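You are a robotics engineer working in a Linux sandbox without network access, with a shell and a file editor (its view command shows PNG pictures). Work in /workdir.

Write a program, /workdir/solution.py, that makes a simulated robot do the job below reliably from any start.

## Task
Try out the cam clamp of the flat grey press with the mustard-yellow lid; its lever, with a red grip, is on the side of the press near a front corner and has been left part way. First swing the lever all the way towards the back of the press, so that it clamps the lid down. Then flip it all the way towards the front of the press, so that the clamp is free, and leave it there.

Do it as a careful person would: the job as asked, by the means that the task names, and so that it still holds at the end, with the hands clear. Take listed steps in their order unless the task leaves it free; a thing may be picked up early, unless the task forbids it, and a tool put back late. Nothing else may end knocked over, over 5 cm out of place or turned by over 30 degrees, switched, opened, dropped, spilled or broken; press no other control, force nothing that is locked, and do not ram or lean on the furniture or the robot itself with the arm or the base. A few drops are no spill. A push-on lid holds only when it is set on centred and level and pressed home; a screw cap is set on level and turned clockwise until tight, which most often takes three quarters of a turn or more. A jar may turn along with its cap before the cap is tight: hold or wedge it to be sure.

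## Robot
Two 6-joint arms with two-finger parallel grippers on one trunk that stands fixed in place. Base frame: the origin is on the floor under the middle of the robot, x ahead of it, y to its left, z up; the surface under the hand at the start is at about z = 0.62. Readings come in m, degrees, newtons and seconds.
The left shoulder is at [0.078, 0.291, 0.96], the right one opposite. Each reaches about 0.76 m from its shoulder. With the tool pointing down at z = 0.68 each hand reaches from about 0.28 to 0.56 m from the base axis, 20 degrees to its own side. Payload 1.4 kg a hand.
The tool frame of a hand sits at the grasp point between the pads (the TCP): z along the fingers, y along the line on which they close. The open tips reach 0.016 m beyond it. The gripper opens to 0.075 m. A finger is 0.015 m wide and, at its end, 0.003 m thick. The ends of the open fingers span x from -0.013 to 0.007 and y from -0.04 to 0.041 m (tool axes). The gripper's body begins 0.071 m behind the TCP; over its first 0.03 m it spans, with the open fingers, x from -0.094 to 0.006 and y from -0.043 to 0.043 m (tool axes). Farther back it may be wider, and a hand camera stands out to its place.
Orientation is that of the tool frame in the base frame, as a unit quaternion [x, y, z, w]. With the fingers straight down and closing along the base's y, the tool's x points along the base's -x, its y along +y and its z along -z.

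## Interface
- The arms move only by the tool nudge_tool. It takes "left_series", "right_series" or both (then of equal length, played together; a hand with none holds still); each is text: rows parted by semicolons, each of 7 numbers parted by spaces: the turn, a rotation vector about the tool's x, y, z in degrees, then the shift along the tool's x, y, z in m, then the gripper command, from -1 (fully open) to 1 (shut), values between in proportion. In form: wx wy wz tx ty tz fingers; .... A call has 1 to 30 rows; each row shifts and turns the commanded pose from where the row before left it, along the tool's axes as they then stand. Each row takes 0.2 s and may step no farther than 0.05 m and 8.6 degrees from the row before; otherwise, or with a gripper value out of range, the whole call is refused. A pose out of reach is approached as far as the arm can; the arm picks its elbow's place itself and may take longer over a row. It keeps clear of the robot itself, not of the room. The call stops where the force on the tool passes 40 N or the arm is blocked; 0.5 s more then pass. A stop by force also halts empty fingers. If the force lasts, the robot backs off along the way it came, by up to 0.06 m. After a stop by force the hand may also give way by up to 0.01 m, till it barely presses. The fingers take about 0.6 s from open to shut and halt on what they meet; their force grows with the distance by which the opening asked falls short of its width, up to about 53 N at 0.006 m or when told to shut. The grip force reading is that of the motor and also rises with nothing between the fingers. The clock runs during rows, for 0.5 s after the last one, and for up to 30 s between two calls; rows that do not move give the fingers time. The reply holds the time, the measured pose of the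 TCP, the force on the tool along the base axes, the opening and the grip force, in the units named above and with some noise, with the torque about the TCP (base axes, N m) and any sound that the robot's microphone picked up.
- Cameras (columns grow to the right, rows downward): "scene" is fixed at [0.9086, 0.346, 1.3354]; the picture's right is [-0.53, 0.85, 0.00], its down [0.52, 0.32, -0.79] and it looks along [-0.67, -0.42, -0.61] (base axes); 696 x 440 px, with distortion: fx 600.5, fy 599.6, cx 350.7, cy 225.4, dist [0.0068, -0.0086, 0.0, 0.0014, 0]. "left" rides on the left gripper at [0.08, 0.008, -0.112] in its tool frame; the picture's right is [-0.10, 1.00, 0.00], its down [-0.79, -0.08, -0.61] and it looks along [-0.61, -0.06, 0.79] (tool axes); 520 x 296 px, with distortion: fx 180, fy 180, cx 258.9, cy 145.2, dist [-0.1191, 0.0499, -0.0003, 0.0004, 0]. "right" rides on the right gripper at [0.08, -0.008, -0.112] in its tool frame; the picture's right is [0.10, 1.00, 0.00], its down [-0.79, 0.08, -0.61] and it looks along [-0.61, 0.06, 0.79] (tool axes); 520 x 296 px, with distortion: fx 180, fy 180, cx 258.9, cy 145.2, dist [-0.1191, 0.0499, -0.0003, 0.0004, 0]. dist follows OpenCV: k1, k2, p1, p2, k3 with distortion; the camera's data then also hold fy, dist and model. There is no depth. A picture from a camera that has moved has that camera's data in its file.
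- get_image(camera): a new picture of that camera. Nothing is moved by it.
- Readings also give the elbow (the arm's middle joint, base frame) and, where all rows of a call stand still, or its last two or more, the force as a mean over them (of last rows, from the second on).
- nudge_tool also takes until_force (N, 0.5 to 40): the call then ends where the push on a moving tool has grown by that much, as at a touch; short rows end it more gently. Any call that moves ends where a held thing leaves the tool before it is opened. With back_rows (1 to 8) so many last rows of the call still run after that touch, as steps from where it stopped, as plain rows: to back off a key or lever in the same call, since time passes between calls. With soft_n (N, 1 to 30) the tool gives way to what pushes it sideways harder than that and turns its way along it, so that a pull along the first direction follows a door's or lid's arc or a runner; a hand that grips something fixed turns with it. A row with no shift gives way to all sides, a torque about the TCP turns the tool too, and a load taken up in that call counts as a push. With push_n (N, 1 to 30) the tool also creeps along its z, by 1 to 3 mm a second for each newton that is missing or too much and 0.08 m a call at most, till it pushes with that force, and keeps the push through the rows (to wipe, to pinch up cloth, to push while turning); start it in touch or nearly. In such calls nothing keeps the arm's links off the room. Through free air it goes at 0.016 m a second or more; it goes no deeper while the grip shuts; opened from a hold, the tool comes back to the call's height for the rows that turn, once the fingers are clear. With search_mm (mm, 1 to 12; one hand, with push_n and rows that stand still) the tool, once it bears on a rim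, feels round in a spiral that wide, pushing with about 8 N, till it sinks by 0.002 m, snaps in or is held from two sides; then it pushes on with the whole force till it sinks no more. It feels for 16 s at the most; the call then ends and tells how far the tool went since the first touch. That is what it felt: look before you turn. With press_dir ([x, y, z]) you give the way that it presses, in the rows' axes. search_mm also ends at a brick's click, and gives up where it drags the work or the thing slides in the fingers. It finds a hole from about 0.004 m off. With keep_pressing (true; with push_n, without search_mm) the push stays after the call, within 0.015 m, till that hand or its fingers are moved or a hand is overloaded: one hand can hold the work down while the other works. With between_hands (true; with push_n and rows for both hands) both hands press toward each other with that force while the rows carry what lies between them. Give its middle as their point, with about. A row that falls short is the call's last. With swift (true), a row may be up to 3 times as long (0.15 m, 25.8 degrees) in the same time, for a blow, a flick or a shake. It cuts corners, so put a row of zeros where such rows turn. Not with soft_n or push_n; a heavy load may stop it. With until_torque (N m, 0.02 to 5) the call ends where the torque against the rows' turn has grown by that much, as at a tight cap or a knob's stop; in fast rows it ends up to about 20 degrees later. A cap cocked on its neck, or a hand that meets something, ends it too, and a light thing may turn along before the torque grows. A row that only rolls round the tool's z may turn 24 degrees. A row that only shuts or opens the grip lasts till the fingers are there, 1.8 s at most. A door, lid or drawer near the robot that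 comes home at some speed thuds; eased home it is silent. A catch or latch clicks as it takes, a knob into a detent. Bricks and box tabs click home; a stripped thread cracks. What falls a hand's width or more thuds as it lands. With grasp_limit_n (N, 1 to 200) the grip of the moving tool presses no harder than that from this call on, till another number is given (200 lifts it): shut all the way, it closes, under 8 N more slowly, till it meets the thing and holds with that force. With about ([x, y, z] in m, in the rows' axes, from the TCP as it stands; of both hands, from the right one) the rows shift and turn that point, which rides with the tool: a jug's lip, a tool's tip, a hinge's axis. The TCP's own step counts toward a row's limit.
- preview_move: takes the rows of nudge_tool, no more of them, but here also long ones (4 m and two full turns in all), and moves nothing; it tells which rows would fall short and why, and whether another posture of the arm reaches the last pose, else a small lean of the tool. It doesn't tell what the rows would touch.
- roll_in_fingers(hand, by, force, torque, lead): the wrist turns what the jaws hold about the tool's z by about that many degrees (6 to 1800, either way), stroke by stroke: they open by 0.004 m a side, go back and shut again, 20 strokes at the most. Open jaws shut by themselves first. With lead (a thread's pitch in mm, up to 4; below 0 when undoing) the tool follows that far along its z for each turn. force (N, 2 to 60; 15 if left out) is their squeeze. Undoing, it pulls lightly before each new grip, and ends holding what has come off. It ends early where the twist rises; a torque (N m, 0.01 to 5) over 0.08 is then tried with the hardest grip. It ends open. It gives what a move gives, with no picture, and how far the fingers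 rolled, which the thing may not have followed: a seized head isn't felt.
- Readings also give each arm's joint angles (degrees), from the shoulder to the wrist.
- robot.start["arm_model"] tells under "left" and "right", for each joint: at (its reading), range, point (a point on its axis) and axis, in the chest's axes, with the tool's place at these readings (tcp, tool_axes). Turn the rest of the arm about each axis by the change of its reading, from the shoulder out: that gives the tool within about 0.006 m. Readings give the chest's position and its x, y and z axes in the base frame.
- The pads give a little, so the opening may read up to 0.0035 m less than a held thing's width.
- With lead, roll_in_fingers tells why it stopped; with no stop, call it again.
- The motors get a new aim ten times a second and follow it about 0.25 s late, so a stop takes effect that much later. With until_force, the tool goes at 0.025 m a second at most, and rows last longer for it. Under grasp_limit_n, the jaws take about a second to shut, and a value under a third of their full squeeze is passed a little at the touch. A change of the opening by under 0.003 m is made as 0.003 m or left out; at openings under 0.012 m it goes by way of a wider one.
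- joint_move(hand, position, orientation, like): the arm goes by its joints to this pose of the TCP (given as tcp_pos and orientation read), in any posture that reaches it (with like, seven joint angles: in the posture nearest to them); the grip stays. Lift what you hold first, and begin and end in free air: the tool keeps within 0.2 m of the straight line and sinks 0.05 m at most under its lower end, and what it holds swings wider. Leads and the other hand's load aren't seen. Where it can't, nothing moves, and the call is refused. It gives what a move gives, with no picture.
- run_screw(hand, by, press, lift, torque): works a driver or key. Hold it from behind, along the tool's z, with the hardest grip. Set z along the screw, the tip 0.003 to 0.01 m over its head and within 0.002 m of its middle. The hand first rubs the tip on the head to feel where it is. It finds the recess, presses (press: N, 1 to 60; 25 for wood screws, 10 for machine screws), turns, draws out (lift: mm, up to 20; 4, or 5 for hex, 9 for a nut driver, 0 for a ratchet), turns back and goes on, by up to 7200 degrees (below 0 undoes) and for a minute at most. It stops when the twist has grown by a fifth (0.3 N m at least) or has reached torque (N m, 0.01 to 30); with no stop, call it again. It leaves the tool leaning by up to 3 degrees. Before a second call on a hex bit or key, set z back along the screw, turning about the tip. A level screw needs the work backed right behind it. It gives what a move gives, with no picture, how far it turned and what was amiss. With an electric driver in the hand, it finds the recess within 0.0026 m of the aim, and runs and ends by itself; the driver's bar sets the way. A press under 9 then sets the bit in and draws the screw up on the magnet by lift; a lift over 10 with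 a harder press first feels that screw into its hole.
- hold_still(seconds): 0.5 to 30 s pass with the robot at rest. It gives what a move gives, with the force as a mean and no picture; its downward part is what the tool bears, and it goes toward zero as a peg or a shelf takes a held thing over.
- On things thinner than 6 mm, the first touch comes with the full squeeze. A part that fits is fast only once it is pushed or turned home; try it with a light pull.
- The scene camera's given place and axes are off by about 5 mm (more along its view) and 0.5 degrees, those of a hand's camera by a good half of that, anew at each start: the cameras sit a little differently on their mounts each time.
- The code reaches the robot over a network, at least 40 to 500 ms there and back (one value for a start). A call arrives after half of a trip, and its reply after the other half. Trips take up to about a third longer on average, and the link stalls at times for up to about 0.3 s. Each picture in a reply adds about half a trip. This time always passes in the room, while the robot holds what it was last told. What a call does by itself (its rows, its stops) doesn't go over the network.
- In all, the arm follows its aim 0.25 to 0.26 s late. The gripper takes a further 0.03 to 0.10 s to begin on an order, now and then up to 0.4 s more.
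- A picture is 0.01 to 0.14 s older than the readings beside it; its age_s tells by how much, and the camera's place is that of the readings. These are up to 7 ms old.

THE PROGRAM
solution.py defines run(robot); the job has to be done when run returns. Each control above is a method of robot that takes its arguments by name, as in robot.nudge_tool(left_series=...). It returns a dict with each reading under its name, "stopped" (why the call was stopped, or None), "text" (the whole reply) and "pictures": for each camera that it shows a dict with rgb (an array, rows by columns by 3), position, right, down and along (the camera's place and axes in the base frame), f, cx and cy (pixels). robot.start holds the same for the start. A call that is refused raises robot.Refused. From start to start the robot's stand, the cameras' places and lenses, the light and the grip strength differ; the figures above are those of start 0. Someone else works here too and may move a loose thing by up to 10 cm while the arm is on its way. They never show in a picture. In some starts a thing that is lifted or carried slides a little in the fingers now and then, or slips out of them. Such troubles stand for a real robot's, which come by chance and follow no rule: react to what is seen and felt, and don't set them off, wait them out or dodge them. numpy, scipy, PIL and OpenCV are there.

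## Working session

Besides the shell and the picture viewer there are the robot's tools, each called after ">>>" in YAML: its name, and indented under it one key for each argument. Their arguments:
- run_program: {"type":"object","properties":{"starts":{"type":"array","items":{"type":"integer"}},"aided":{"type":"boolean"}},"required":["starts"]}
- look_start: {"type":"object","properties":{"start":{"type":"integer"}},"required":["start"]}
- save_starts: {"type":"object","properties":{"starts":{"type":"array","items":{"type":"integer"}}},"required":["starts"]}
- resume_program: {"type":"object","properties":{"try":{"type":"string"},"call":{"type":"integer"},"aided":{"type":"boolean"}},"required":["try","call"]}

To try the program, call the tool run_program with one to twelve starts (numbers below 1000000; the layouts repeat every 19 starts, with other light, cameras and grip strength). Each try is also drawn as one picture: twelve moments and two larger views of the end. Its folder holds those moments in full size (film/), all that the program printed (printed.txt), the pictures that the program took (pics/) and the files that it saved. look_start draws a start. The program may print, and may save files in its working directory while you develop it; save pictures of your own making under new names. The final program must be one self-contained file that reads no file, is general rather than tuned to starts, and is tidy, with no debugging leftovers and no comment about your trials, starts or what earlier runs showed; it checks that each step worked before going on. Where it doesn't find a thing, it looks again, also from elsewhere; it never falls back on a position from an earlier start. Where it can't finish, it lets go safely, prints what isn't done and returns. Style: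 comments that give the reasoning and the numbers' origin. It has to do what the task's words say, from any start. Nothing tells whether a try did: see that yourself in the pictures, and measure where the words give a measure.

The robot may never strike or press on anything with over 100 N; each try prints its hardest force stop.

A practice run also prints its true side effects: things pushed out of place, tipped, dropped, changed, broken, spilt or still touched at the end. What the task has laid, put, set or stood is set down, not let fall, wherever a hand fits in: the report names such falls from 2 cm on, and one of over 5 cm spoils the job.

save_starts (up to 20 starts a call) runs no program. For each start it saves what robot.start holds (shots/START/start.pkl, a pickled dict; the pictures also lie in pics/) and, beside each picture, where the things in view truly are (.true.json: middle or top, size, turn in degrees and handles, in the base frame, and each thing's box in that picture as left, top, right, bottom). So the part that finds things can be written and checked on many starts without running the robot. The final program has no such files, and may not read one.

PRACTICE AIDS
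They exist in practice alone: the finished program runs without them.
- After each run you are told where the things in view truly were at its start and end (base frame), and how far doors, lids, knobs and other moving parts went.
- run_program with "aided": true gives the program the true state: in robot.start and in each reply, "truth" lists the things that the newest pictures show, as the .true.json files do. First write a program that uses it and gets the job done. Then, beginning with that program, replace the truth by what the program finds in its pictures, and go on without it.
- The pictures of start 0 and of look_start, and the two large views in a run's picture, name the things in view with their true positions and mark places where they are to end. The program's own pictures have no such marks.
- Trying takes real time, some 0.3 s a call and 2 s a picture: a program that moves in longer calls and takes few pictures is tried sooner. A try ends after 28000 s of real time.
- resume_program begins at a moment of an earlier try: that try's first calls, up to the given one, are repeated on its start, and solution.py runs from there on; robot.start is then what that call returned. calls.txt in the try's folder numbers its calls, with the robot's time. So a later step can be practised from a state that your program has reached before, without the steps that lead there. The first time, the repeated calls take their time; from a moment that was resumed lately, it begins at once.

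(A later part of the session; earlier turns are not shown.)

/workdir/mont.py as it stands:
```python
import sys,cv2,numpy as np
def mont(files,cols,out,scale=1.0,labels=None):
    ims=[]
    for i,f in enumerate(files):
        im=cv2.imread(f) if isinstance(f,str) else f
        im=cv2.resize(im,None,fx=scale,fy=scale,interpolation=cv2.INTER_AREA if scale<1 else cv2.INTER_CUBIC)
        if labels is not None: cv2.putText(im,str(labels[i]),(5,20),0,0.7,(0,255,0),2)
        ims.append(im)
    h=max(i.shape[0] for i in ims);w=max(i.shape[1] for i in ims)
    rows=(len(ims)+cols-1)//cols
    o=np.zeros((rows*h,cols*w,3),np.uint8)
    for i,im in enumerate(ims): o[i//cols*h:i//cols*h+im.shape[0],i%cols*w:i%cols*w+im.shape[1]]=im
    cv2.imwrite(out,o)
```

```bash
cd /workdir; for s in 0 2 1; do cut -c1-200 runs/005_start$s/printed.txt | sed 's/ p \[/ [/; s/ w 0/ 0/' | head -60; echo; done
```

```text
pre       t 3.8 [0.4628 0.031  0.8657] off [-2.  2. -4.] rot [-0.3  0.  -0.1] F [ 2.  -1.8  1.2] |F| 2.9 T [0.05, 0.07, -0.08] 0.075  th 36.7 ang 17.2 
at        t 6.2 [0.5627 0.0326 0.8534] off [ 2.  0. -6.] rot [-0.6 -0.5  0. ] F [-5.1  5.   4.7] |F| 8.5 T [-0.11, -0.12, 0.03] 0.075  th 16.1 ang 17.2 
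shut      t 8.3 [0.5632 0.0341 0.8531] off [ 1. -1. -6.] rot [ 0.2 -0.6  0.3] F [-4.   1.8  3.8] |F| 5.8 T [0.17, 0.11, 0.3] 0.0217  th 16.0 ang 17.2 
arc       t 9.8 [0.5965 0.0342 0.8602] off [ 6. -1. -4.] rot [ 1.6 -0.2  1.4] F [-8.3  2.4  4.5] |F| 9.7 T [0.23, 0.17, 0.39] 0.0215  th 6.5 ang 8.1 
f 16      t 12.4 [0.6043 0.0369 0.8638] off [24. 15. 61.] rot [ 1.  -0.6 -0.6] F [-4.  -4.  -4.6] |F| 7.3 T [0.6, 0.21, 0.37] 0.0217  th 4.3 ang 6.4 
f 16      t 13.9 [0.6062 0.0374 0.8639] off [28. 20. 60.] rot [ 1.4 -0.5 -1.2] F [-10.7  -1.2  -2.9] |F| 11.1 T [0.46, 0.03, 0.35] 0.0215  th 3.8 ang 6.0 
f 18      t 15.4 [0.6076 0.0379 0.8642] off [32. 24. 66.] rot [ 1.5 -0.3 -1.3] F [-14.6   0.4  -1.6] |F| 14.7 T [0.48, -0.02, 0.3] 0.0215  th 3.4 ang 5.7 
f 20      t 16.8 [0.6089 0.0382 0.8643] off [35. 27. 73.] rot [ 1.5 -0.1 -1.4] F [-15.7   0.   -3.1] |F| 16.0 T [0.51, -0.01, 0.28] 0.0215  th 3.0 ang 5.5 
f 22      t 18.3 [0.6106 0.0385 0.8649] off [37. 31. 79.] rot [ 1.4 -0.  -1.5] F [-16.   -1.2  -3.1] |F| 16.3 T [0.56, -0.01, 0.25] 0.0215  th 2.6 ang 5.1 
f 24      t 19.8 [0.6127 0.0389 0.8651] off [39. 34. 85.] rot [ 1.7  0.  -1.7] F [-18.5  -0.5  -2.6] |F| 18.7 T [0.57, 0.1, 0.26] 0.0215  th 2.0 ang 4.6 
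f 26      t 21.3 [0.6152 0.0393 0.8655] off [41. 39. 90.] rot [ 1.6 -0.1 -2.1] F [-20.2  -0.8  -2. ] |F| 20.3 T [0.59, 0.07, 0.24] 0.0215  th 1.3 ang 4.0 
f 28      t 22.8 [0.6184 0.0396 0.8658] off [43. 43. 94.] rot [ 1.7  0.1 -2. ] F [-23.1   0.4  -1. ] |F| 23.1 T [0.59, 0.06, 0.23] 0.0213  th 0.4 ang 3.2 
f 30      t 24.3 [0.6227 0.0399 0.8662] off [43. 47. 97.] rot [ 1.7  0.3 -2.3] F [-21.7  -1.2  -1.2] |F| 21.7 T [0.65, 0.2, 0.23] 0.0213  th -0.7 ang 2.1 
f 30      t 25.8 [0.6276 0.04   0.8662] off [42. 49. 91.] rot [ 1.6  0.3 -2.5] F [-20.7  -1.1  -1.2] |F| 20.8 T [0.69, 0.12, 0.27] 0.0213  th -2.1 ang 0.8 
f 30      t 27.2 [0.6343 0.0401 0.8659] off [39. 50. 84.] rot [ 1.6  0.3 -3.2] F [-18.1  -2.6  -1.4] |F| 18.4 T [0.72, 0.18, 0.31] 0.0213  th -3.9 ang -1.0 
f 30      t 28.7 [0.6387 0.0401 0.8651] off [40. 52. 74.] rot [ 1.7  0.1 -2.8] F [-25.4   1.7   1.4] |F| 25.5 T [0.44, 0.01, -0.05] 0.0213  th -5.1 ang -2.1 
f 30      t 30.2 [0.64   0.0403 0.8646] off [42. 52. 66.] rot [ 1.9  0.4 -2.5] F [-28.8   2.6   3.6] |F| 29.2 T [0.35, -0.08, -0.21] 0.0213  th -5.5 ang -2.4 
f 32      t 31.6 [0.6481 0.0403 0.8647] off [37. 56. 68.] rot [ 1.6 -0.2 -2.4] F [-21.1  -2.    1.2] |F| 21.3 T [0.61, -0.02, 0.06] 0.021  th -7.6 ang -4.0 click
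f 0       t 34.8 [0.6452 0.0351 0.8627] off [3. 5. 2.] rot [ 2.1  0.5 -2.6] F [-6.5  3.8  1.1] |F| 7.6 T [0.24, -0.29, -0.44] 0.021  th -6.9 ang -4.0 
f -20     t 37.2 [0.641  0.0287 0.8624] off [-30. -24. -35.] rot [ 2.3  0.8 -2.7] F [14.6  1.8 -1.2] |F| 14.7 T [0.31, -0.11, -0.43] 0.021  th -5.8 ang -3.9 
f -20     t 38.7 [0.6404 0.028  0.8623] off [-37. -29. -39.] rot [ 2.4  0.6 -1.9] F [15.8  3.   0. ] |F| 16.1 T [0.37, -0.07, -0.33] 0.0208  th -5.6 ang -3.9 
f -22     t 40.1 [0.6399 0.0277 0.8623] off [-41. -31. -43.] rot [ 2.5  0.6 -1.8] F [20.6  1.4  0. ] |F| 20.6 T [0.42, 0.07, -0.37] 0.0208  th -5.5 ang -3.9 
f -24     t 41.6 [0.6393 0.0275 0.8624] off [-45. -33. -48.] rot [ 2.5  0.6 -1.8] F [21.5  2.8 -0.4] |F| 21.6 T [0.41, 0.0, -0.32] 0.0208  th -5.3 ang -3.9 
f -26     t 43.1 [0.6389 0.0271 0.8624] off [-49. -35. -52.] rot [ 2.5  0.7 -1.6] F [25.9  0.7 -1.8] |F| 26.0 T [0.51, 0.02, -0.32] 0.021  th -5.2 ang -3.9 
f -28     t 44.5 [0.6387 0.0267 0.8622] off [-54. -37. -56.] rot [ 2.5  0.8 -1.6] F [26.2  1.9 -0.7] |F| 26.3 T [0.47, 0.05, -0.25] 0.021  th -5.2 ang -3.8 
f -30     t 46.0 [0.6384 0.0263 0.8621] off [-58. -39. -60.] rot [ 2.5  0.8 -1.6] F [27.9  2.1 -0.5] |F| 28.0 T [0.46, 0.02, -0.26] 0.021  th -5.1 ang -3.8 
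f -32     t 47.5 [0.6378 0.0259 0.8621] off [-62. -41. -64.] rot [ 2.5  0.8 -1.6] F [29.1  2.  -1.4] |F| 29.2 T [0.4, -0.04, -0.29] 0.021  th -4.9 ang -3.8 
f -34     t 49.0 [0.6371 0.0252 0.862 ] off [-67. -42. -69.] rot [ 2.6  0.7 -1.4] F [30.3  2.1 -0.7] |F| 30.4 T [0.36, -0.04, -0.24] 0.021  th -4.7 ang -3.6 
f -36     t 50.5 [0.6272 0.0251 0.8616] off [-63. -44. -73.] rot [3.4 0.5 1. ] F [28.5  2.2 -0.1] |F| 28.5 T [0.1, 0.01, -0.4] 0.021  th -2.0 ang -0.9 
f -36     t 52.6 [0.6059 0.0313 0.8621] off [0. 0. 0.] rot [3.6 0.6 5.8] F [5.3 7.2 7. ] |F| 11.4 T [0.01, -0.03, 0.09] 0.021 STOP th 3.9 ang 5.8 
f 0       t 54.3 [0.6064 0.0337 0.8617] off [-0. -2.  0.] rot [2.3 0.3 1.4] F [ 3.6 -4.2 -0.7] |F| 5.6 T [0.41, 0.07, 0.41] 0.021  th 3.8 ang 6.4 
arc       t 57.0 [0.4957 0.0314 0.8147] off [-0.  2. -1.] rot [ 2.2  1.2 -1.6] F [ 2.1 -0.2  2.1] |F| 3.0 T [0.36, -0.06, 0.0] 0.0208  th 37.9 ang 39.9 
f -10     t 59.6 [0.4926 0.0306 0.8112] off [-34.  15. -59.] rot [ 2.5  1.5 -2.1] F [10.  -0.9  7.5] |F| 12.5 T [0.32, 0.09, 0.03] 0.0208  th 39.2 ang 40.0 
f -14     t 61.5 [0.4911 0.0303 0.8088] off [-53.  24. -84.] rot [ 2.4  1.2 -2.3] F [14.6 -1.9  9.4] |F| 17.4 T [0.43, 0.08, 0.07] 0.0208  th 40.0 ang 40.0 
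f -18     t 63.4 [0.4902 0.03   0.8078] off [ -72.   36. -107.] rot [ 2.4  1.2 -2.4] F [17.6 -0.1 12.5] |F| 21.5 T [0.43, 0.08, -0.12] 0.0208  th 40.3 ang 40.0 
f 0       t 67.0 [0.4949 0.0309 0.8143] off [-5. -1. -7.] rot [ 1.2 -0.2 -1.7] F [3.1 1.3 0.3] |F| 3.3 T [0.31, -0.14, -0.18] 0.0208  th 38.1 ang 40.0 
open      t 69.2 [0.4909 0.0279 0.8131] off [-1.  2. -5.] rot [ 0.2  0.  -1.6] F [1.  0.  1.9] |F| 2.2 T [0.03, -0.02, -0.06] 0.0747  th 39.2 ang 40.0 
out       t 71.0 [0.431  0.0294 0.842 ] off [-0.  1.  4.] rot [ 0.6  0.6 -1.7] F [ 3.2 -1.1 -4.3] |F| 5.5 T [-0.02, -0.01, -0.03] 0.0747  th 45.3 ang 40.0 

pre       t 4.1 [ 0.4626 -0.0656  0.8658] off [-1. -1. -4.] rot [ 0.6 -0.1  0.2] F [ 1.3  2.  -0.2] |F| 2.4 T [-0.09, 0.02, 0.03] 0.0751  th 36.7 ang 17.2 
at        t 6.6 [ 0.5642 -0.0667  0.8528] off [ 0. -0. -5.] rot [ 0.8 -0.6 -0.2] F [-3.9 -3.   3.5] |F| 6.0 T [0.04, -0.07, -0.03] 0.0751  th 15.8 ang 17.2 
shut      t 8.7 [ 0.5639 -0.0657  0.8503] off [ 0. -1. -3.] rot [ 0.5 -0.3  0.3] F [-2.2 -1.   2. ] |F| 3.2 T [0.06, 0.08, 0.13] 0.0209  th 16.0 ang 17.2 
arc       t 10.2 [ 0.5982 -0.066   0.8575] off [ 4. -1. -1.] rot [0.2 0.1 0.3] F [-7.2 -3.7  2.5] |F| 8.5 T [0.17, 0.1, 0.08] 0.0209  th 6.1 ang 7.1 
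f 16      t 12.8 [ 0.6026 -0.0684  0.8609] off [ 26. -14.  65.] rot [ 0.4 -0.3  0.5] F [-11.2  -0.2  -2.8] |F| 11.5 T [-0.12, 0.08, -0.13] 0.0206  th 4.8 ang 6.3 
f 16      t 14.3 [ 0.6039 -0.0686  0.8611] off [ 28. -17.  65.] rot [0.4 0.  0.8] F [-11.4   1.2  -2.4] |F| 11.7 T [-0.14, 0.1, -0.23] 0.0206  th 4.5 ang 5.9 
f 18      t 15.7 [ 0.6053 -0.0689  0.8614] off [ 31. -20.  72.] rot [0.4 0.1 0.8] F [-16.3  -1.4  -1.5] |F| 16.5 T [-0.04, 0.08, -0.09] 0.0206  th 4.1 ang 5.7 
f 20      t 17.2 [ 0.6072 -0.0692  0.8619] off [ 33. -23.  79.] rot [0.3 0.3 0.9] F [-18.5  -1.5  -1.1] |F| 18.6 T [-0.13, 0.32, 0.03] 0.0206  th 3.5 ang 5.2 
f 22      t 18.7 [ 0.6085 -0.0698  0.8621] off [ 37. -26.  86.] rot [0.4 0.2 1.1] F [-20.7  -1.3  -0.5] |F| 20.8 T [-0.16, 0.18, -0.22] 0.0206  th 3.2 ang 4.9 
f 24      t 20.1 [ 0.6103 -0.07    0.8624] off [ 38. -29.  92.] rot [0.4 0.2 1.1] F [-21.3  -1.6  -1. ] |F| 21.4 T [-0.2, 0.17, -0.12] 0.0206  th 2.7 ang 4.5 
f 26      t 21.6 [ 0.6116 -0.0702  0.8627] off [ 41. -33.  98.] rot [0.4 0.3 1.3] F [-21.8  -0.2  -1.9] |F| 21.9 T [-0.2, 0.1, -0.22] 0.0206  th 2.3 ang 4.1 
f 28      t 23.1 [ 0.6137 -0.0704  0.8631] off [ 42. -37. 105.] rot [0.4 0.2 1.6] F [-22.6  -0.4  -2.4] |F| 22.8 T [-0.19, 0.11, -0.26] 0.0206  th 1.7 ang 3.7 
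f 30      t 24.5 [ 0.6174 -0.0708  0.8636] off [ 42. -40. 109.] rot [0.3 0.1 1.4] F [-23.3  -0.6  -1.1] |F| 23.3 T [-0.21, 0.12, -0.26] 0.0206  th 0.7 ang 2.6 
f 32      t 26.0 [ 0.6227 -0.071   0.864 ] off [ 42. -44. 110.] rot [0.5 0.1 1.7] F [-22.    0.9  -2.6] |F| 22.1 T [-0.29, 0.18, -0.27] 0.0206  th -0.7 ang 1.1 
f 32      t 27.9 [ 0.6284 -0.0661  0.8599] off [0. 0. 0.] rot [0.5 0.4 3. ] F [-17.    2.8  -4. ] |F| 17.7 T [-0.02, 0.35, 0.21] 0.0206 STOP th -2.3 ang -1.3 
f 0       t 29.6 [ 0.6273 -0.0636  0.8599] off [ 1. -3.  0.] rot [0.3 0.4 2.1] F [-3.9 -3.4  1.4] |F| 5.4 T [0.1, 0.1, 0.51] 0.0206  th -2.0 ang -1.3 
f -20     t 32.3 [ 0.6234 -0.0595  0.8578] off [-37.  16. -53.] rot [0.1 0.6 1.5] F [13.5 -2.4  1.3] |F| 13.8 T [0.32, 0.09, 0.6] 0.0206  th -1.0 ang -0.8 
f -20     t 33.8 [ 0.6209 -0.0591  0.8578] off [-41.  18. -59.] rot [0.1 0.3 0.9] F [15.2 -1.7  1.5] |F| 15.4 T [0.23, 0.1, 0.57] 0.0206  th -0.3 ang -0.2 
f -22     t 35.2 [ 0.6183 -0.059   0.8571] off [-46.  19. -66.] rot [0.  0.2 0. ] F [12.3 -3.4  2.2] |F| 13.0 T [0.33, 0.05, 0.53] 0.0206  th 0.5 ang 0.6 
f -24     t 36.7 [ 0.6122 -0.0586  0.8564] off [-48.  17. -73.] rot [ 0.2 -0.3 -1.2] F [11.5 -2.4  2.6] |F| 12.1 T [0.34, 0.02, 0.45] 0.0206  th 2.2 ang 2.3 
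f 0       t 39.5 [ 0.6122 -0.0653  0.8591] off [-0.  7. -3.] rot [ 0.4 -0.8 -1.9] F [-5.9 -2.4  0.6] |F| 6.4 T [0.2, -0.21, 0.04] 0.0206  th 2.2 ang 3.4 
arc       t 42.2 [ 0.5002 -0.0636  0.8155] off [-5. -3. -1.] rot [-0.  -0.1  0.9] F [3.3 0.5 0.4] |F| 3.4 T [-0.15, -0.12, -0.05] 0.0206  th 36.7 ang 39.3 
f -10     t 44.7 [ 0.4969 -0.0622  0.8107] off [-34. -15. -59.] rot [-0.3  0.8  0.9] F [ 2.4 -3.3  8.2] |F| 9.2 T [0.15, 0.0, 0.61] 0.0203  th 38.3 ang 40.0 
f -14     t 46.7 [ 0.4945 -0.0624  0.8067] off [-53. -24. -83.] rot [-0.7  1.1  1. ] F [ 6.9 -2.9 11.6] |F| 13.8 T [0.03, 0.06, 0.58] 0.0203  th 39.6 ang 40.0 
f -18     t 49.3 [ 0.4979 -0.063   0.8135] off [0. 0. 0.] rot [-0.2 -1.   0.7] F [11.3 -2.  14. ] |F| 18.1 T [0.02, -0.19, -0.05] 0.0203 STOP th 37.6 ang 40.0 
f 0       t 50.7 [ 0.4982 -0.0629  0.8135] off [-0. -0.  0.] rot [-0.1 -0.1  0.4] F [ 1.2 -2.5 -1.4] |F| 3.1 T [0.06, -0.08, 0.43] 0.0203  th 37.5 ang 40.0 
open      t 52.8 [ 0.496  -0.0608  0.8111] off [ 2. -2.  2.] rot [-0.2  0.4  0.6] F [ 0.7 -0.6  0.8] |F| 1.2 T [0.01, -0.05, 0.05] 0.0748  th 38.5 ang 40.0 
out       t 54.7 [ 0.4361 -0.061   0.8423] off [ 2. -2. 10.] rot [-0.7  1.8  0.5] F [ 3.   2.9 -5.4] |F| 6.8 T [-0.01, 0.03, 0.01] 0.0748  th 44.5 ang 40.0 

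pre       t 3.5 [ 0.4627 -0.0136  0.866 ] off [-1. -3. -4.] rot [0.8 0.  0.4] F [1.2 0.5 2.5] |F| 2.8 T [-0.03, 0.09, 0.07] 0.0751  th 36.7 ang 17.2 
at        t 6.0 [ 0.5628 -0.0175  0.8528] off [ 1.  1. -5.] rot [ 0.6 -0.5 -0.2] F [-6.  -3.6  4.6] |F| 8.4 T [0.11, -0.08, -0.04] 0.0751  th 16.1 ang 17.2 
shut      t 8.2 [ 0.5636 -0.0174  0.8511] off [ 1.  0. -4.] rot [ 0.2 -0.4 -0.1] F [-2.6 -1.7  1.5] |F| 3.4 T [-0.02, -0.03, -0.03] 0.0  th 16.0 ang 17.2 
arc       t 9.7 [ 0.6014 -0.0167  0.8615] off [ 1. -0. -5.] rot [ 0.6 -0.5 -0.4] F [-6.4 -3.7  4. ] |F| 8.4 T [0.12, -0.1, -0.07] 0.0  th 5.1 ang 17.3 
f 16      t 12.4 [ 0.6301 -0.038   0.9078] off [ 3. -1. 15.] rot [ 5.8 -8.  -3.7] F [ 0.3  0.9 -2.9] |F| 3.1 T [0.0, 0.06, 0.04] 0.0  th -2.3 ang 17.3 
f 16      t 14.2 [ 0.6481 -0.0622  0.9214] off [ 2. -0. 12.] rot [ 2.3 -3.5 -3. ] F [-0.6  0.3 -2.9] |F| 3.0 T [0.02, -0.03, -0.06] 0.0  th -6.0 ang 17.3 
f 16      t 16.1 [ 0.6636 -0.0851  0.9278] off [ 3.  0. 13.] rot [ 2.2 -3.1 -2.8] F [-0.6  0.1 -3.2] |F| 3.3 T [0.06, -0.05, -0.06] 0.0  th -9.1 ang 17.3 
f 16      t 18.0 [ 0.6767 -0.1072  0.9272] off [ 2.  0. 11.] rot [ 1.  -1.7 -2.2] F [-0.2  0.1 -2.4] |F| 2.4 T [0.06, -0.07, -0.05] 0.0  th -11.8 ang 17.3 
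f 16      t 19.6 [ 0.6878 -0.1279  0.9285] off [1. 1. 2.] rot [ 1.2 -1.5 -2. ] F [-2.9 -1.  -0.1] |F| 3.0 T [0.01, -0.03, -0.1] 0.0  th -13.9 ang 17.3 
f 16      t 21.3 [ 0.6956 -0.1457  0.9284] off [ 2. -1. -4.] rot [ 0.7 -1.1 -1.7] F [-4.  -0.9  0.6] |F| 4.1 T [0.04, 0.01, -0.04] 0.0  th -15.5 ang 17.3 
f 16      t 22.9 [ 0.7013 -0.1628  0.924 ] off [ 2. -0. -4.] rot [ 0.5 -0.5 -1.5] F [-4.6 -1.   0.7] |F| 4.8 T [0.07, -0.1, -0.02] 0.0  th -16.8 ang 17.3 
f 16      t 24.6 [ 0.7061 -0.1773  0.9171] off [ 1. -1. -5.] rot [ 0.5  0.  -1.3] F [-3.6 -0.4  0.7] |F| 3.7 T [0.02, -0.05, -0.04] 0.0  th -18.2 ang 17.3 
f 16      t 26.3 [ 0.7087 -0.1908  0.9067] off [ 1. -1. -4.] rot [ 0.3  1.  -1.6] F [-3.2 -0.2  1.8] |F| 3.6 T [0.01, 0.05, -0.01] 0.0  th -19.4 ang 17.3 
f 16      t 27.9 [ 0.7125 -0.2024  0.8996] off [-1. -1. -8.] rot [ 0.4  0.6 -1.5] F [-1.2  0.2  2.4] |F| 2.7 T [0.0, 0.09, -0.04] 0.0  th -20.7 ang 17.3 
f 16      t 29.6 [ 0.7141 -0.213   0.8867] off [-1. -0. -7.] rot [ 0.2  1.4 -1.2] F [-0.1  0.6  2.5] |F| 2.6 T [0.0, 0.09, -0.05] 0.0  th -22.1 ang 17.3 
f 16      t 31.3 [ 0.7153 -0.222   0.873 ] off [-2. -1. -8.] rot [ 0.1  2.  -0.8] F [-1.2  0.4  2.1] |F| 2.5 T [0.03, 0.08, -0.06] 0.0  th -23.6 ang 17.3 
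f 16      t 33.1 [ 0.7151 -0.2304  0.8573] off [-2. -1. -8.] rot [-0.1  2.3 -1. ] F [-0.6  0.1  2.5] |F| 2.6 T [-0.01, 0.08, -0.04] 0.0  th -25.2 ang 17.3 
f 16      t 34.8 [ 0.7144 -0.2371  0.8399] off [-3. -1. -8.] rot [-0.2  2.7 -0.6] F [-1.2  0.7  2.5] |F| 2.9 T [0.04, 0.11, -0.07] 0.0  th -27.0 ang 17.3 
f 16      t 36.5 [ 0.7111 -0.2439  0.8193] off [-2. -1. -8.] rot [-0.2  3.3 -0.6] F [0.9 0.6 2. ] |F| 2.3 T [0.0, 0.07, -0.04] 0.0  th -29.0 ang 17.3 
f 16      t 38.4 [ 0.7064 -0.2477  0.8   ] off [ -3.  -3. -12.] rot [-0.3  3.7 -0.7] F [-3.4  0.4  5.5] |F| 6.5 T [0.04, 0.96, -0.11] 0.0  th -30.8 ang 17.3 
f 16      t 40.0 [ 0.7053 -0.2469  0.8015] off [ -9.  -7. -35.] rot [-0.1  2.7 -0.1] F [-11.5   0.9  15.8] |F| 19.5 T [0.04, 2.95, -0.19] 0.0  th -30.2 ang 17.3 
f 18      t 41.5 [ 0.7052 -0.2471  0.8015] off [-11.  -7. -37.] rot [-0.2  2.7 -0.2] F [-9.2  0.5 14.4] |F| 17.1 T [0.08, 2.83, -0.14] 0.0  th -30.2 ang 17.4 
f 20      t 43.0 [ 0.7052 -0.2471  0.8014] off [-12.  -8. -41.] rot [-0.2  2.7 -0.2] F [-12.2   0.5  16. ] |F| 20.1 T [0.06, 2.79, -0.09] 0.0  th -30.2 ang 17.5 
f 22      t 44.5 [ 0.7052 -0.2471  0.8013] off [-13.  -9. -45.] rot [-0.2  2.7 -0.2] F [-13.6   0.6  16.8] |F| 21.6 T [0.04, 2.85, -0.09] 0.0  th -30.2 ang 17.5 
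f 24      t 46.0 [ 0.705  -0.2471  0.8013] off [-15. -10. -49.] rot [-0.2  2.7 -0.2] F [-12.1   0.7  17.2] |F| 21.1 T [-0.02, 3.0, -0.16] 0.0  th -30.2 ang 17.6 
f 26      t 47.5 [ 0.705  -0.2471  0.8012] off [-16. -11. -52.] rot [-0.2  2.7 -0.2] F [-13.3   0.8  17.9] |F| 22.3 T [0.0, 3.05, -0.22] 0.0  th -30.2 ang 17.6 
f 28      t 49.0 [ 0.705  -0.2471  0.801 ] off [-18. -12. -56.] rot [-0.2  2.9 -0.2] F [-14.2   1.1  17.6] |F| 22.6 T [-0.03, 3.05, -0.27] 0.0  th -30.2 ang 17.7 
f 30      t 50.4 [ 0.7051 -0.2472  0.8009] off [-20. -12. -61.] rot [-0.2  2.9 -0.2] F [-16.4   1.4  19.9] |F| 25.8 T [0.04, 3.25, -0.29] 0.0  th -30.3 ang 17.7 
f 32      t 51.9 [ 0.705  -0.2472  0.8008] off [-21. -13. -65.] rot [-0.1  2.9 -0.1] F [-16.    1.1  20.3] |F| 25.8 T [0.02, 3.42, -0.24] 0.0  th -30.2 ang 17.8 
f 34      t 53.4 [ 0.705  -0.2474  0.8007] off [-23. -14. -69.] rot [-0.   2.9 -0.2] F [-17.4   1.1  21.3] |F| 27.5 T [0.05, 3.51, -0.21] 0.0  th -30.3 ang 17.8 
f 36      t 54.8 [ 0.705  -0.2474  0.8006] off [-24. -15. -73.] rot [-0.1  2.9 -0.2] F [-17.3   1.4  22.1] |F| 28.1 T [0.02, 3.59, -0.26] 0.0  th -30.3 ang 17.9 
f 38      t 56.3 [ 0.7052 -0.2474  0.8   ] off [-26. -16. -76.] rot [-0.   3.  -0.2] F [-17.7   1.5  23.3] |F| 29.3 T [0.01, 3.81, -0.28] 0.0  th -30.4 ang 17.9 
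f 40      t 57.8 [ 0.7052 -0.2474  0.7998] off [-28. -16. -81.] rot [-0.   3.3 -0.2] F [-19.1   1.8  24.2] |F| 30.9 T [0.04, 3.92, -0.29] 0.0  th -30.5 ang 18.0 
f 42      t 59.3 [ 0.7052 -0.2475  0.7996] off [-30. -18. -84.] rot [-0.1  3.3 -0.1] F [-19.5   1.8  25.4] |F| 32.1 T [0.03, 4.05, -0.32] 0.0  th -30.5 ang 18.0 
f 0       t 62.4 [ 0.7045 -0.2468  0.8041] off [ 1. -1. -4.] rot [-0.1  1.5 -0.1] F [-5.9  0.1  7.6] |F| 9.6 T [0.01, 1.96, 0.02] 0.0  th -29.5 ang 18.1 
f -20     t 64.4 [ 0.7105 -0.2421  0.8324] off [ 2.  3. 14.] rot [ 0.5 -4.7  0.3] F [ 2.4 -0.3 -3.2] |F| 4.0 T [-0.06, 0.07, 0.02] 0.0  th -27.0 ang 18.2 
f -20     t 66.4 [ 0.7167 -0.2352  0.8756] off [-0.  3.  7.] rot [ 1.1 -7.8  0.8] F [ 3.1  0.2 -3. ] |F| 4.3 T [-0.01, -0.09, 0.02] 0.0  th -23.7 ang 18.2 
f -20     t 68.5 [ 0.718  -0.2248  0.9147] off [ 1.  1. 13.] rot [ 1.1 -7.2  1.2] F [ 0.9 -0.7 -3.5] |F| 3.7 T [-0.01, -0.06, 0.04] 0.0  th -20.7 ang 18.2 
f -20     t 70.3 [ 0.717  -0.2127  0.9471] off [ 1.  1. 12.] rot [ 0.8 -5.7  1.6] F [ 0.1 -0.7 -2.7] |F| 2.8 T [-0.02, -0.06, 0.07] 0.0  th -18.4 ang 18.2 
f -20     t 72.3 [ 0.7144 -0.1985  0.9726] off [ 1.  1. 12.] rot [ 0.8 -4.   2.1] F [-0.3 -0.3 -3.3] |F| 3.3 T [0.02, -0.1, 0.05] 0.0  th -16.6 ang 18.2 
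f -20     t 74.1 [ 0.7101 -0.1813  0.9919] off [-0.  1. 12.] rot [ 0.4 -2.5  2.5] F [ 0.3 -0.8 -2.8] |F| 2.9 T [-0.02, -0.09, 0.05] 0.0  th -15.0 ang 18.2 
f -20     t 76.0 [ 0.7028 -0.1622  1.005 ] off [-0.  1. 13.] rot [ 0.4 -0.9  2.8] F [ 0.3 -0.5 -2.5] |F| 2.6 T [-0.02, -0.03, 0.03] 0.0  th -13.3 ang 18.2 
f -20     t 77.8 [ 0.693  -0.1405  1.0094] off [-2.  1. 13.] rot [0.2 0.6 3.2] F [ 0.6 -0.3 -2.8] |F| 2.8 T [-0.01, -0.1, 0.03] 0.0  th -11.6 ang 18.2 
f -20     t 79.7 [ 0.679  -0.1162  1.0096] off [-2.  1.  8.] rot [-0.3  2.1  3.3] F [ 1.9  0.3 -1.4] |F| 2.4 T [-0.01, -0.03, 0.02] 0.0  th -9.4 ang 18.2 
f -20     t 81.6 [ 0.6607 -0.0894  1.0002] off [-3.  0.  5.] rot [-1.3  3.5  4.1] F [5.3 1.9 0.1] |F| 5.6 T [-0.03, 0.0, 0.06] 0.0  th -6.7 ang 18.2 
f -20     t 83.7 [ 0.6347 -0.0619  0.9773] off [-2.  0.  3.] rot [-2.4  6.2  4.9] F [4.2 1.8 0.2] |F| 4.5 T [-0.03, 0.03, 0.07] 0.0  th -2.6 ang 18.2 
f -20     t 86.2 [ 0.5958 -0.0374  0.9382] off [-2.  1. -4.] rot [-4.5  9.5  5.4] F [2.5 1.1 1.4] |F| 3.0 T [0.01, 0.07, -0.01] 0.0  th 4.9 ang 18.2 
f 0       t 88.2 [ 0.5976 -0.0375  0.9445] off [-2.  0. -6.] rot [ 0.5 -0.5 -0. ] F [ 0.1 -0.6  2.1] |F| 2.2 T [-0.02, 0.09, 0.06] 0.0  th 4.4 ang 18.2 
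arc       t 91.7 [ 0.4996 -0.0155  0.8188] off [-4. -2. -5.] rot [ 0.2 -0.3  0.2] F [2.6 0.4 0.8] |F| 2.7 T [-0.07, 0.11, 0.08] 0.0  th 36.3 ang 40.0 
f -10     t 94.1 [ 0.4963 -0.0158  0.817 ] off [-32. -12. -59.] rot [-0.5  0.   0. ] F [ 2.9 -2.9  7.5] |F| 8.5 T [0.02, -0.1, 0.15] 0.0  th 37.4 ang 40.0 
f -14     t 96.0 [ 0.4478 -0.0378  0.7374] off [-2.  1. -4.] rot [-13.7  13.    3.2] F [-0.2 -0.2  2.1] |F| 2.1 T [0.04, -0.12, -0.06] 0.0  th 64.4 ang 40.0 
f -18     t 99.1 [ 0.3982 -0.0768  0.6738] off [-35. -19. -32.] rot [-13.1  17.7   3.8] F [8.3 4.4 7.6] |F| 12.1 T [-0.07, 0.03, 0.0] 0.0  th 85.2 ang 40.0 
f 0       t 99.9 [ 0.3982 -0.0769  0.6737] off [-0.  0.  0.] rot [-13.1  17.7   3.8] F [7.9 4.  7.8] |F| 11.8 T [-0.07, 0.03, 0.0] 0.0  th 85.2 ang 40.0 
open      t 102.2 [ 0.3979 -0.0768  0.6734] off [0. 0. 0.] rot [-12.8  17.7   3.7] F [8.  2.4 7.6] |F| 11.3 T [0.0, 0.0, 0.04] 0.0751  th 85.3 ang 40.0 
out       t 103.2 [ 0.3979 -0.0768  0.6734] off [-59.   0.  39.] rot [-12.8  17.7   3.7] F [7.7 3.4 8. ] |F| 11.6 T [-0.03, -0.03, 0.02] 0.0751  th 85.3 ang 40.0 
```

```bash
cd /workdir; ls runs/005_start1/pics; python3 -c "
from mont import *
import glob
f=[sorted(glob.glob('runs/005_start%d/pics/*_%s.png'%(i,h)))[k] for k in (1,2) for i,h in [(0,'left'),(2,'right'),(1,'right')]]
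mont(f,3,'v/a.png',1.25,[x[9:] for x in f])
"
```

```text
000_left.json
000_left.png
000_right.json
000_right.png
000_scene.json
000_scene.png
005_right.json
005_right.png
047_right.json
047_right.png
074_right.json
074_right.png
```

View /workdir/v/a.png

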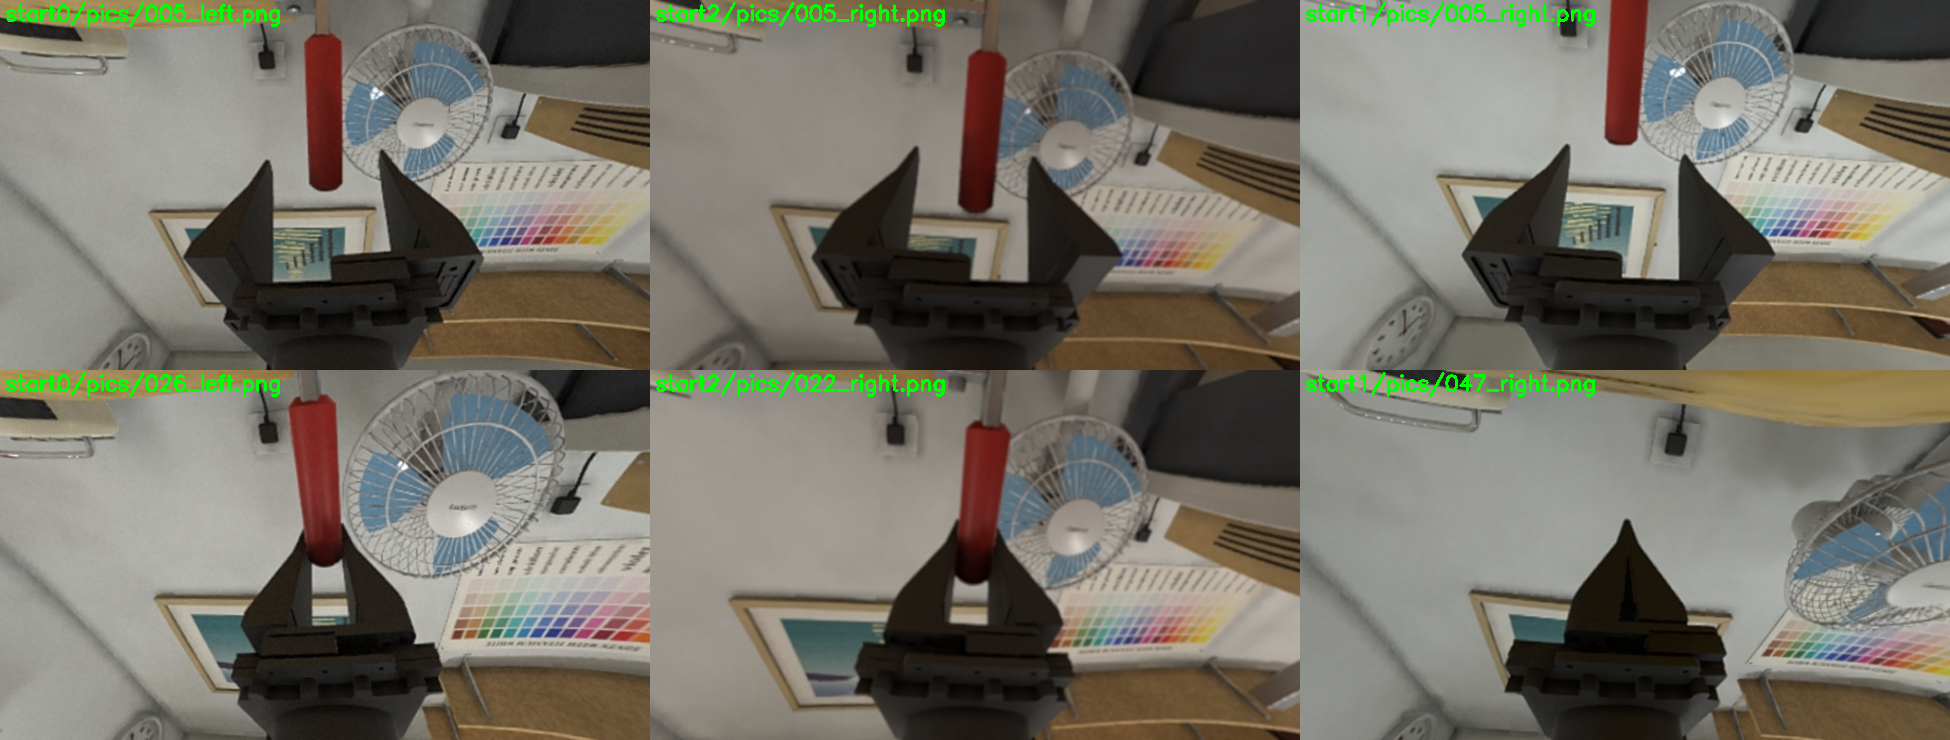

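>>> save_starts:
  starts: [19,20,21,22,23,24,25,26,27,28,29,30,31,32,33,34,35,36,37,38]

```text
shots/19: start.pkl, pics/000_scene.true.json, pics/000_right.true.json, pics/000_left.true.json
shots/20: start.pkl, pics/000_scene.true.json, pics/000_right.true.json, pics/000_left.true.json
shots/21: start.pkl, pics/000_scene.true.json, pics/000_right.true.json, pics/000_left.true.json
shots/22: start.pkl, pics/000_scene.true.json, pics/000_right.true.json, pics/000_left.true.json
shots/23: start.pkl, pics/000_scene.true.json, pics/000_right.true.json, pics/000_left.true.json
shots/24: start.pkl, pics/000_scene.true.json, pics/000_right.true.json, pics/000_left.true.json
shots/25: start.pkl, pics/000_scene.true.json, pics/000_right.true.json, pics/000_left.true.json
shots/26: start.pkl, pics/000_scene.true.json, pics/000_right.true.json, pics/000_left.true.json
shots/27: start.pkl, pics/000_scene.true.json, pics/000_right.true.json, pics/000_left.true.json
shots/28: start.pkl, pics/000_scene.true.json, pics/000_right.true.json, pics/000_left.true.json
shots/29: start.pkl, pics/000_scene.true.json, pics/000_right.true.json, pics/000_left.true.json
shots/30: start.pkl, pics/000_scene.true.json, pics/000_right.true.json, pics/000_left.true.json
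shots/31: start.pkl, pics/000_scene.true.json, pics/000_right.true.json, pics/000_left.true.json
shots/32: start.pkl, pics/000_scene.true.json, pics/000_right.true.json, pics/000_left.true.json
shots/33: start.pkl, pics/000_scene.true.json, pics/000_right.true.json, pics/000_left.true.json
shots/34: start.pkl, pics/000_scene.true.json, pics/000_right.true.json, pics/000_left.true.json
shots/35: start.pkl, pics/000_scene.true.json, pics/000_right.true.json, pics/000_left.true.json
shots/36: start.pkl, pics/000_scene.true.json, pics/000_right.true.json, pics/000_left.true.json
shots/37: start.pkl, pics/000_scene.true.json, pics/000_right.true.json, pics/000_left.true.json
shots/38: start.pkl, pics/000_scene.true.json, pics/000_right.true.json, pics/000_left.true.json
```

>>> save_starts:
  starts: [39,40,41,42,43,44,45,46,47,48,49,50,51,52,53,54,55,56,57,58]

```text
shots/39: start.pkl, pics/000_scene.true.json, pics/000_right.true.json, pics/000_left.true.json
shots/40: start.pkl, pics/000_scene.true.json, pics/000_right.true.json, pics/000_left.true.json
shots/41: start.pkl, pics/000_scene.true.json, pics/000_right.true.json, pics/000_left.true.json
shots/42: start.pkl, pics/000_scene.true.json, pics/000_right.true.json, pics/000_left.true.json
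shots/43: start.pkl, pics/000_scene.true.json, pics/000_right.true.json, pics/000_left.true.json
shots/44: start.pkl, pics/000_scene.true.json, pics/000_right.true.json, pics/000_left.true.json
shots/45: start.pkl, pics/000_scene.true.json, pics/000_right.true.json, pics/000_left.true.json
shots/46: start.pkl, pics/000_scene.true.json, pics/000_right.true.json, pics/000_left.true.json
shots/47: start.pkl, pics/000_scene.true.json, pics/000_right.true.json, pics/000_left.true.json
shots/48: start.pkl, pics/000_scene.true.json, pics/000_right.true.json, pics/000_left.true.json
shots/49: start.pkl, pics/000_scene.true.json, pics/000_right.true.json, pics/000_left.true.json
shots/50: start.pkl, pics/000_scene.true.json, pics/000_right.true.json, pics/000_left.true.json
shots/51: start.pkl, pics/000_scene.true.json, pics/000_right.true.json, pics/000_left.true.json
shots/52: start.pkl, pics/000_scene.true.json, pics/000_right.true.json, pics/000_left.true.json
shots/53: start.pkl, pics/000_scene.true.json, pics/000_right.true.json, pics/000_left.true.json
shots/54: start.pkl, pics/000_scene.true.json, pics/000_right.true.json, pics/000_left.true.json
shots/55: start.pkl, pics/000_scene.true.json, pics/000_right.true.json, pics/000_left.true.json
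shots/56: start.pkl, pics/000_scene.true.json, pics/000_right.true.json, pics/000_left.true.json
shots/57: start.pkl, pics/000_scene.true.json, pics/000_right.true.json, pics/000_left.true.json
shots/58: start.pkl, pics/000_scene.true.json, pics/000_right.true.json, pics/000_left.true.json
```

```bash
cd /workdir; python3 -c "
from mont import *
import json,collections
mont([f'shots/{i}/pics/000_scene.png' for i in range(19,59)],7,'v/a.png',0.4,range(19,59))
c=collections.Counter()
for i in range(59):
    T={}
    for cam in ['scene','left','right']:
        for t in json.load(open(f'shots/{i}/pics/000_{cam}.true.json'))['things']: T[t['name']]=t
    l=T.get('platen clamp lever');c[str(l and (l['pivot'],l['axis'],l['now']))]+=1
print(c)
"
```

```text
Counter({'([0.62, -0.067, 0.655], [0.0, -1.0, 0.0], 17.2)': 24, '([0.62, -0.017, 0.655], [0.0, -1.0, 0.0], 17.2)': 22, '([0.62, 0.033, 0.655], [0.0, -1.0, 0.0], 17.2)': 13})
```

View /workdir/v/a.png

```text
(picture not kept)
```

```bash
cd /workdir; ls; cat > percep.py <<'E'
import cv2
import numpy as np
from scipy.optimize import least_squares
from scipy.spatial import ConvexHull

GRIP_RADIUS = 0.011
GRIP_LENGTH = 0.085
GRIP_BEVEL = 0.003
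LEVER_LENGTH = 0.217
LID_ABOVE_PIVOT = 0.08
UP = np.array([0.0, 0.0, 1.0])


def unit(v):
    return v / np.linalg.norm(v)


class View:
    def __init__(self, picture):
        self.rgb = picture["rgb"]
        self.place = np.asarray(picture["position"], float)
        self.axes = np.array([picture["right"], picture["down"], picture["along"]], float)
        self.f = picture["f"]
        self.matrix = np.array([[self.f, 0, picture["cx"]], [0, picture.get("fy", self.f), picture["cy"]], [0, 0, 1]])
        self.dist = np.asarray(picture.get("dist", np.zeros(5)), float)

    def flat(self, pixels):
        pixels = np.asarray(pixels, float).reshape(-1, 1, 2)
        return cv2.undistortPoints(pixels, self.matrix, self.dist).reshape(-1, 2)

    def rays(self, flat):
        return np.c_[flat, np.ones(len(flat))] @ self.axes

    def project(self, points):
        local = (points - self.place) @ self.axes.T
        return local[:, :2] / np.maximum(local[:, 2:], 0.01)

    def inside(self, pixels, margin=2):
        high, wide = self.rgb.shape[:2]
        return np.all((pixels >= margin) & (pixels <= np.array([wide, high]) - 1 - margin), axis=1)


def red_outlines(view):
    rgb = view.rgb.astype(np.float32)
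    red, green, blue = cv2.split(cv2.GaussianBlur(rgb, (0, 0), 0.7))
    mask = (red > 2.0 * green) & (red > 1.8 * blue) & (red > 30) & (green - blue < 0.22 * (red - blue))
    count, labels, stats, _ = cv2.connectedComponentsWithStats(mask.astype(np.uint8))
    redness = rgb[..., 0] - 1.4 * rgb[..., 1]
    zoom, pad = 4, 6
    for k in range(1, count):
        left, top, wide, high, area = stats[k]
        if area < 60:
            continue
        x0, y0 = max(left - pad, 0), max(top - pad, 0)
        box = np.s_[y0:top + high + pad, x0:left + wide + pad]
        blob = (labels[box] == k).astype(np.uint8)
        window = np.ones((5, 5), np.uint8)
        half = (cv2.dilate(redness[box], window) + cv2.erode(redness[box], window)) / 2
        step = redness[box] - half
        step[cv2.erode(blob, window) > 0] = 20
        step[cv2.dilate(blob, window) == 0] = -20
        fine = cv2.resize(step, None, fx=zoom, fy=zoom, interpolation=cv2.INTER_LINEAR) > 0
        contours, _ = cv2.findContours(fine.astype(np.uint8), cv2.RETR_EXTERNAL, cv2.CHAIN_APPROX_NONE)
        if not contours:
            continue
        pixels = (max(contours, key=cv2.contourArea)[::zoom, 0] + 0.5) / zoom - 0.5 + (x0, y0)
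        pixels = pixels[view.inside(pixels)]
        if len(pixels) >= 25:
            yield view.flat(pixels)


def grip_points(top, axis, dims=None):
    Rr, L, B = dims or (GRIP_RADIUS, GRIP_LENGTH, GRIP_BEVEL)
    first = unit(np.cross(axis, [0.3, 1.0, 0.0]))
    turn = np.linspace(0, 2 * np.pi, 24, endpoint=False)[:, None]
    ring = np.cos(turn) * first + np.sin(turn) * np.cross(axis, first)
    rims = [(0, Rr - B), (B, Rr), (L - B, Rr), (L, Rr - B)]
    return np.vstack([top - down * axis + radius * ring for down, radius in rims])


def outline_miss(view, outline, top, axis, dims=None):
    sides = ConvexHull(view.project(grip_points(top, axis, dims))).equations
    return (outline @ sides[:, :2].T + sides[:, 2]).max(axis=1) * view.f
E
cat > an4.py <<'E'
import pickle,json,glob
from percep import *
from mont import mont
np.set_printoptions(precision=4,suppress=True,linewidth=170)
a=np.radians(17.2);ax=np.array([-np.sin(a),0,np.cos(a)])
def truth(i):
    return np.array([t for t in json.load(open(f'shots/{i}/pics/000_scene.true.json'))['things'] if t['name']=='platen clamp lever'][0]['pivot'])
if __name__=='__main__':
  D=[]
  for i in range(59):
    v=View(pickle.load(open(f'shots/{i}/start.pkl','rb'))['pictures']['scene'])
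    top=truth(i)+0.217*ax;c=v.project((top-0.04*ax)[None])[0]
    O=list(red_outlines(v));o=min(O,key=lambda o:np.linalg.norm(o.mean(0)-c))
    def res(x):
        return outline_miss(v,o,top+x[0]*v.axes[0]+x[1]*v.axes[1],unit(ax+x[2]*np.cross(ax,v.axes[2])),(x[3],x[4],x[5]))
    r=least_squares(res,[0,0,0,.011,.085,.003],x_scale=[.001,.001,.02,.001,.001,.001],loss='soft_l1',f_scale=.5)
    sh=r.x[0]*v.axes[0]+r.x[1]*v.axes[1];ap=ax-(ax@v.axes[2])*v.axes[2]
    D.append(np.r_[r.x,np.sqrt(np.mean(r.fun**2)),len(O),sh@ap/(ap@ap)])
  D=np.array(D);print(np.median(D,0),D.mean(0),D.std(0),D.min(0),D.max(0),sep='\n')
E
python3 an4.py
```

```text
an1.py
an2.py
an3.py
kin.py
mont.py
pics
plot.py
runs
shots
solution.py
start0
v
[ 0.0006 -0.0022  0.0015  0.0105  0.0895  0.0034  0.1289  1.      0.0024]
[ 0.0001 -0.0022  0.0011  0.0102  0.0903  0.0034  0.214   1.4576  0.0025]
[0.004  0.005  0.0058 0.0015 0.0065 0.0036 0.3543 0.7881 0.006 ]
[-0.0097 -0.0121 -0.0137 -0.      0.0809 -0.0102  0.0997  1.     -0.0154]
[0.0097 0.0123 0.0166 0.0108 0.108  0.0116 2.6497 4.     0.0157]
```

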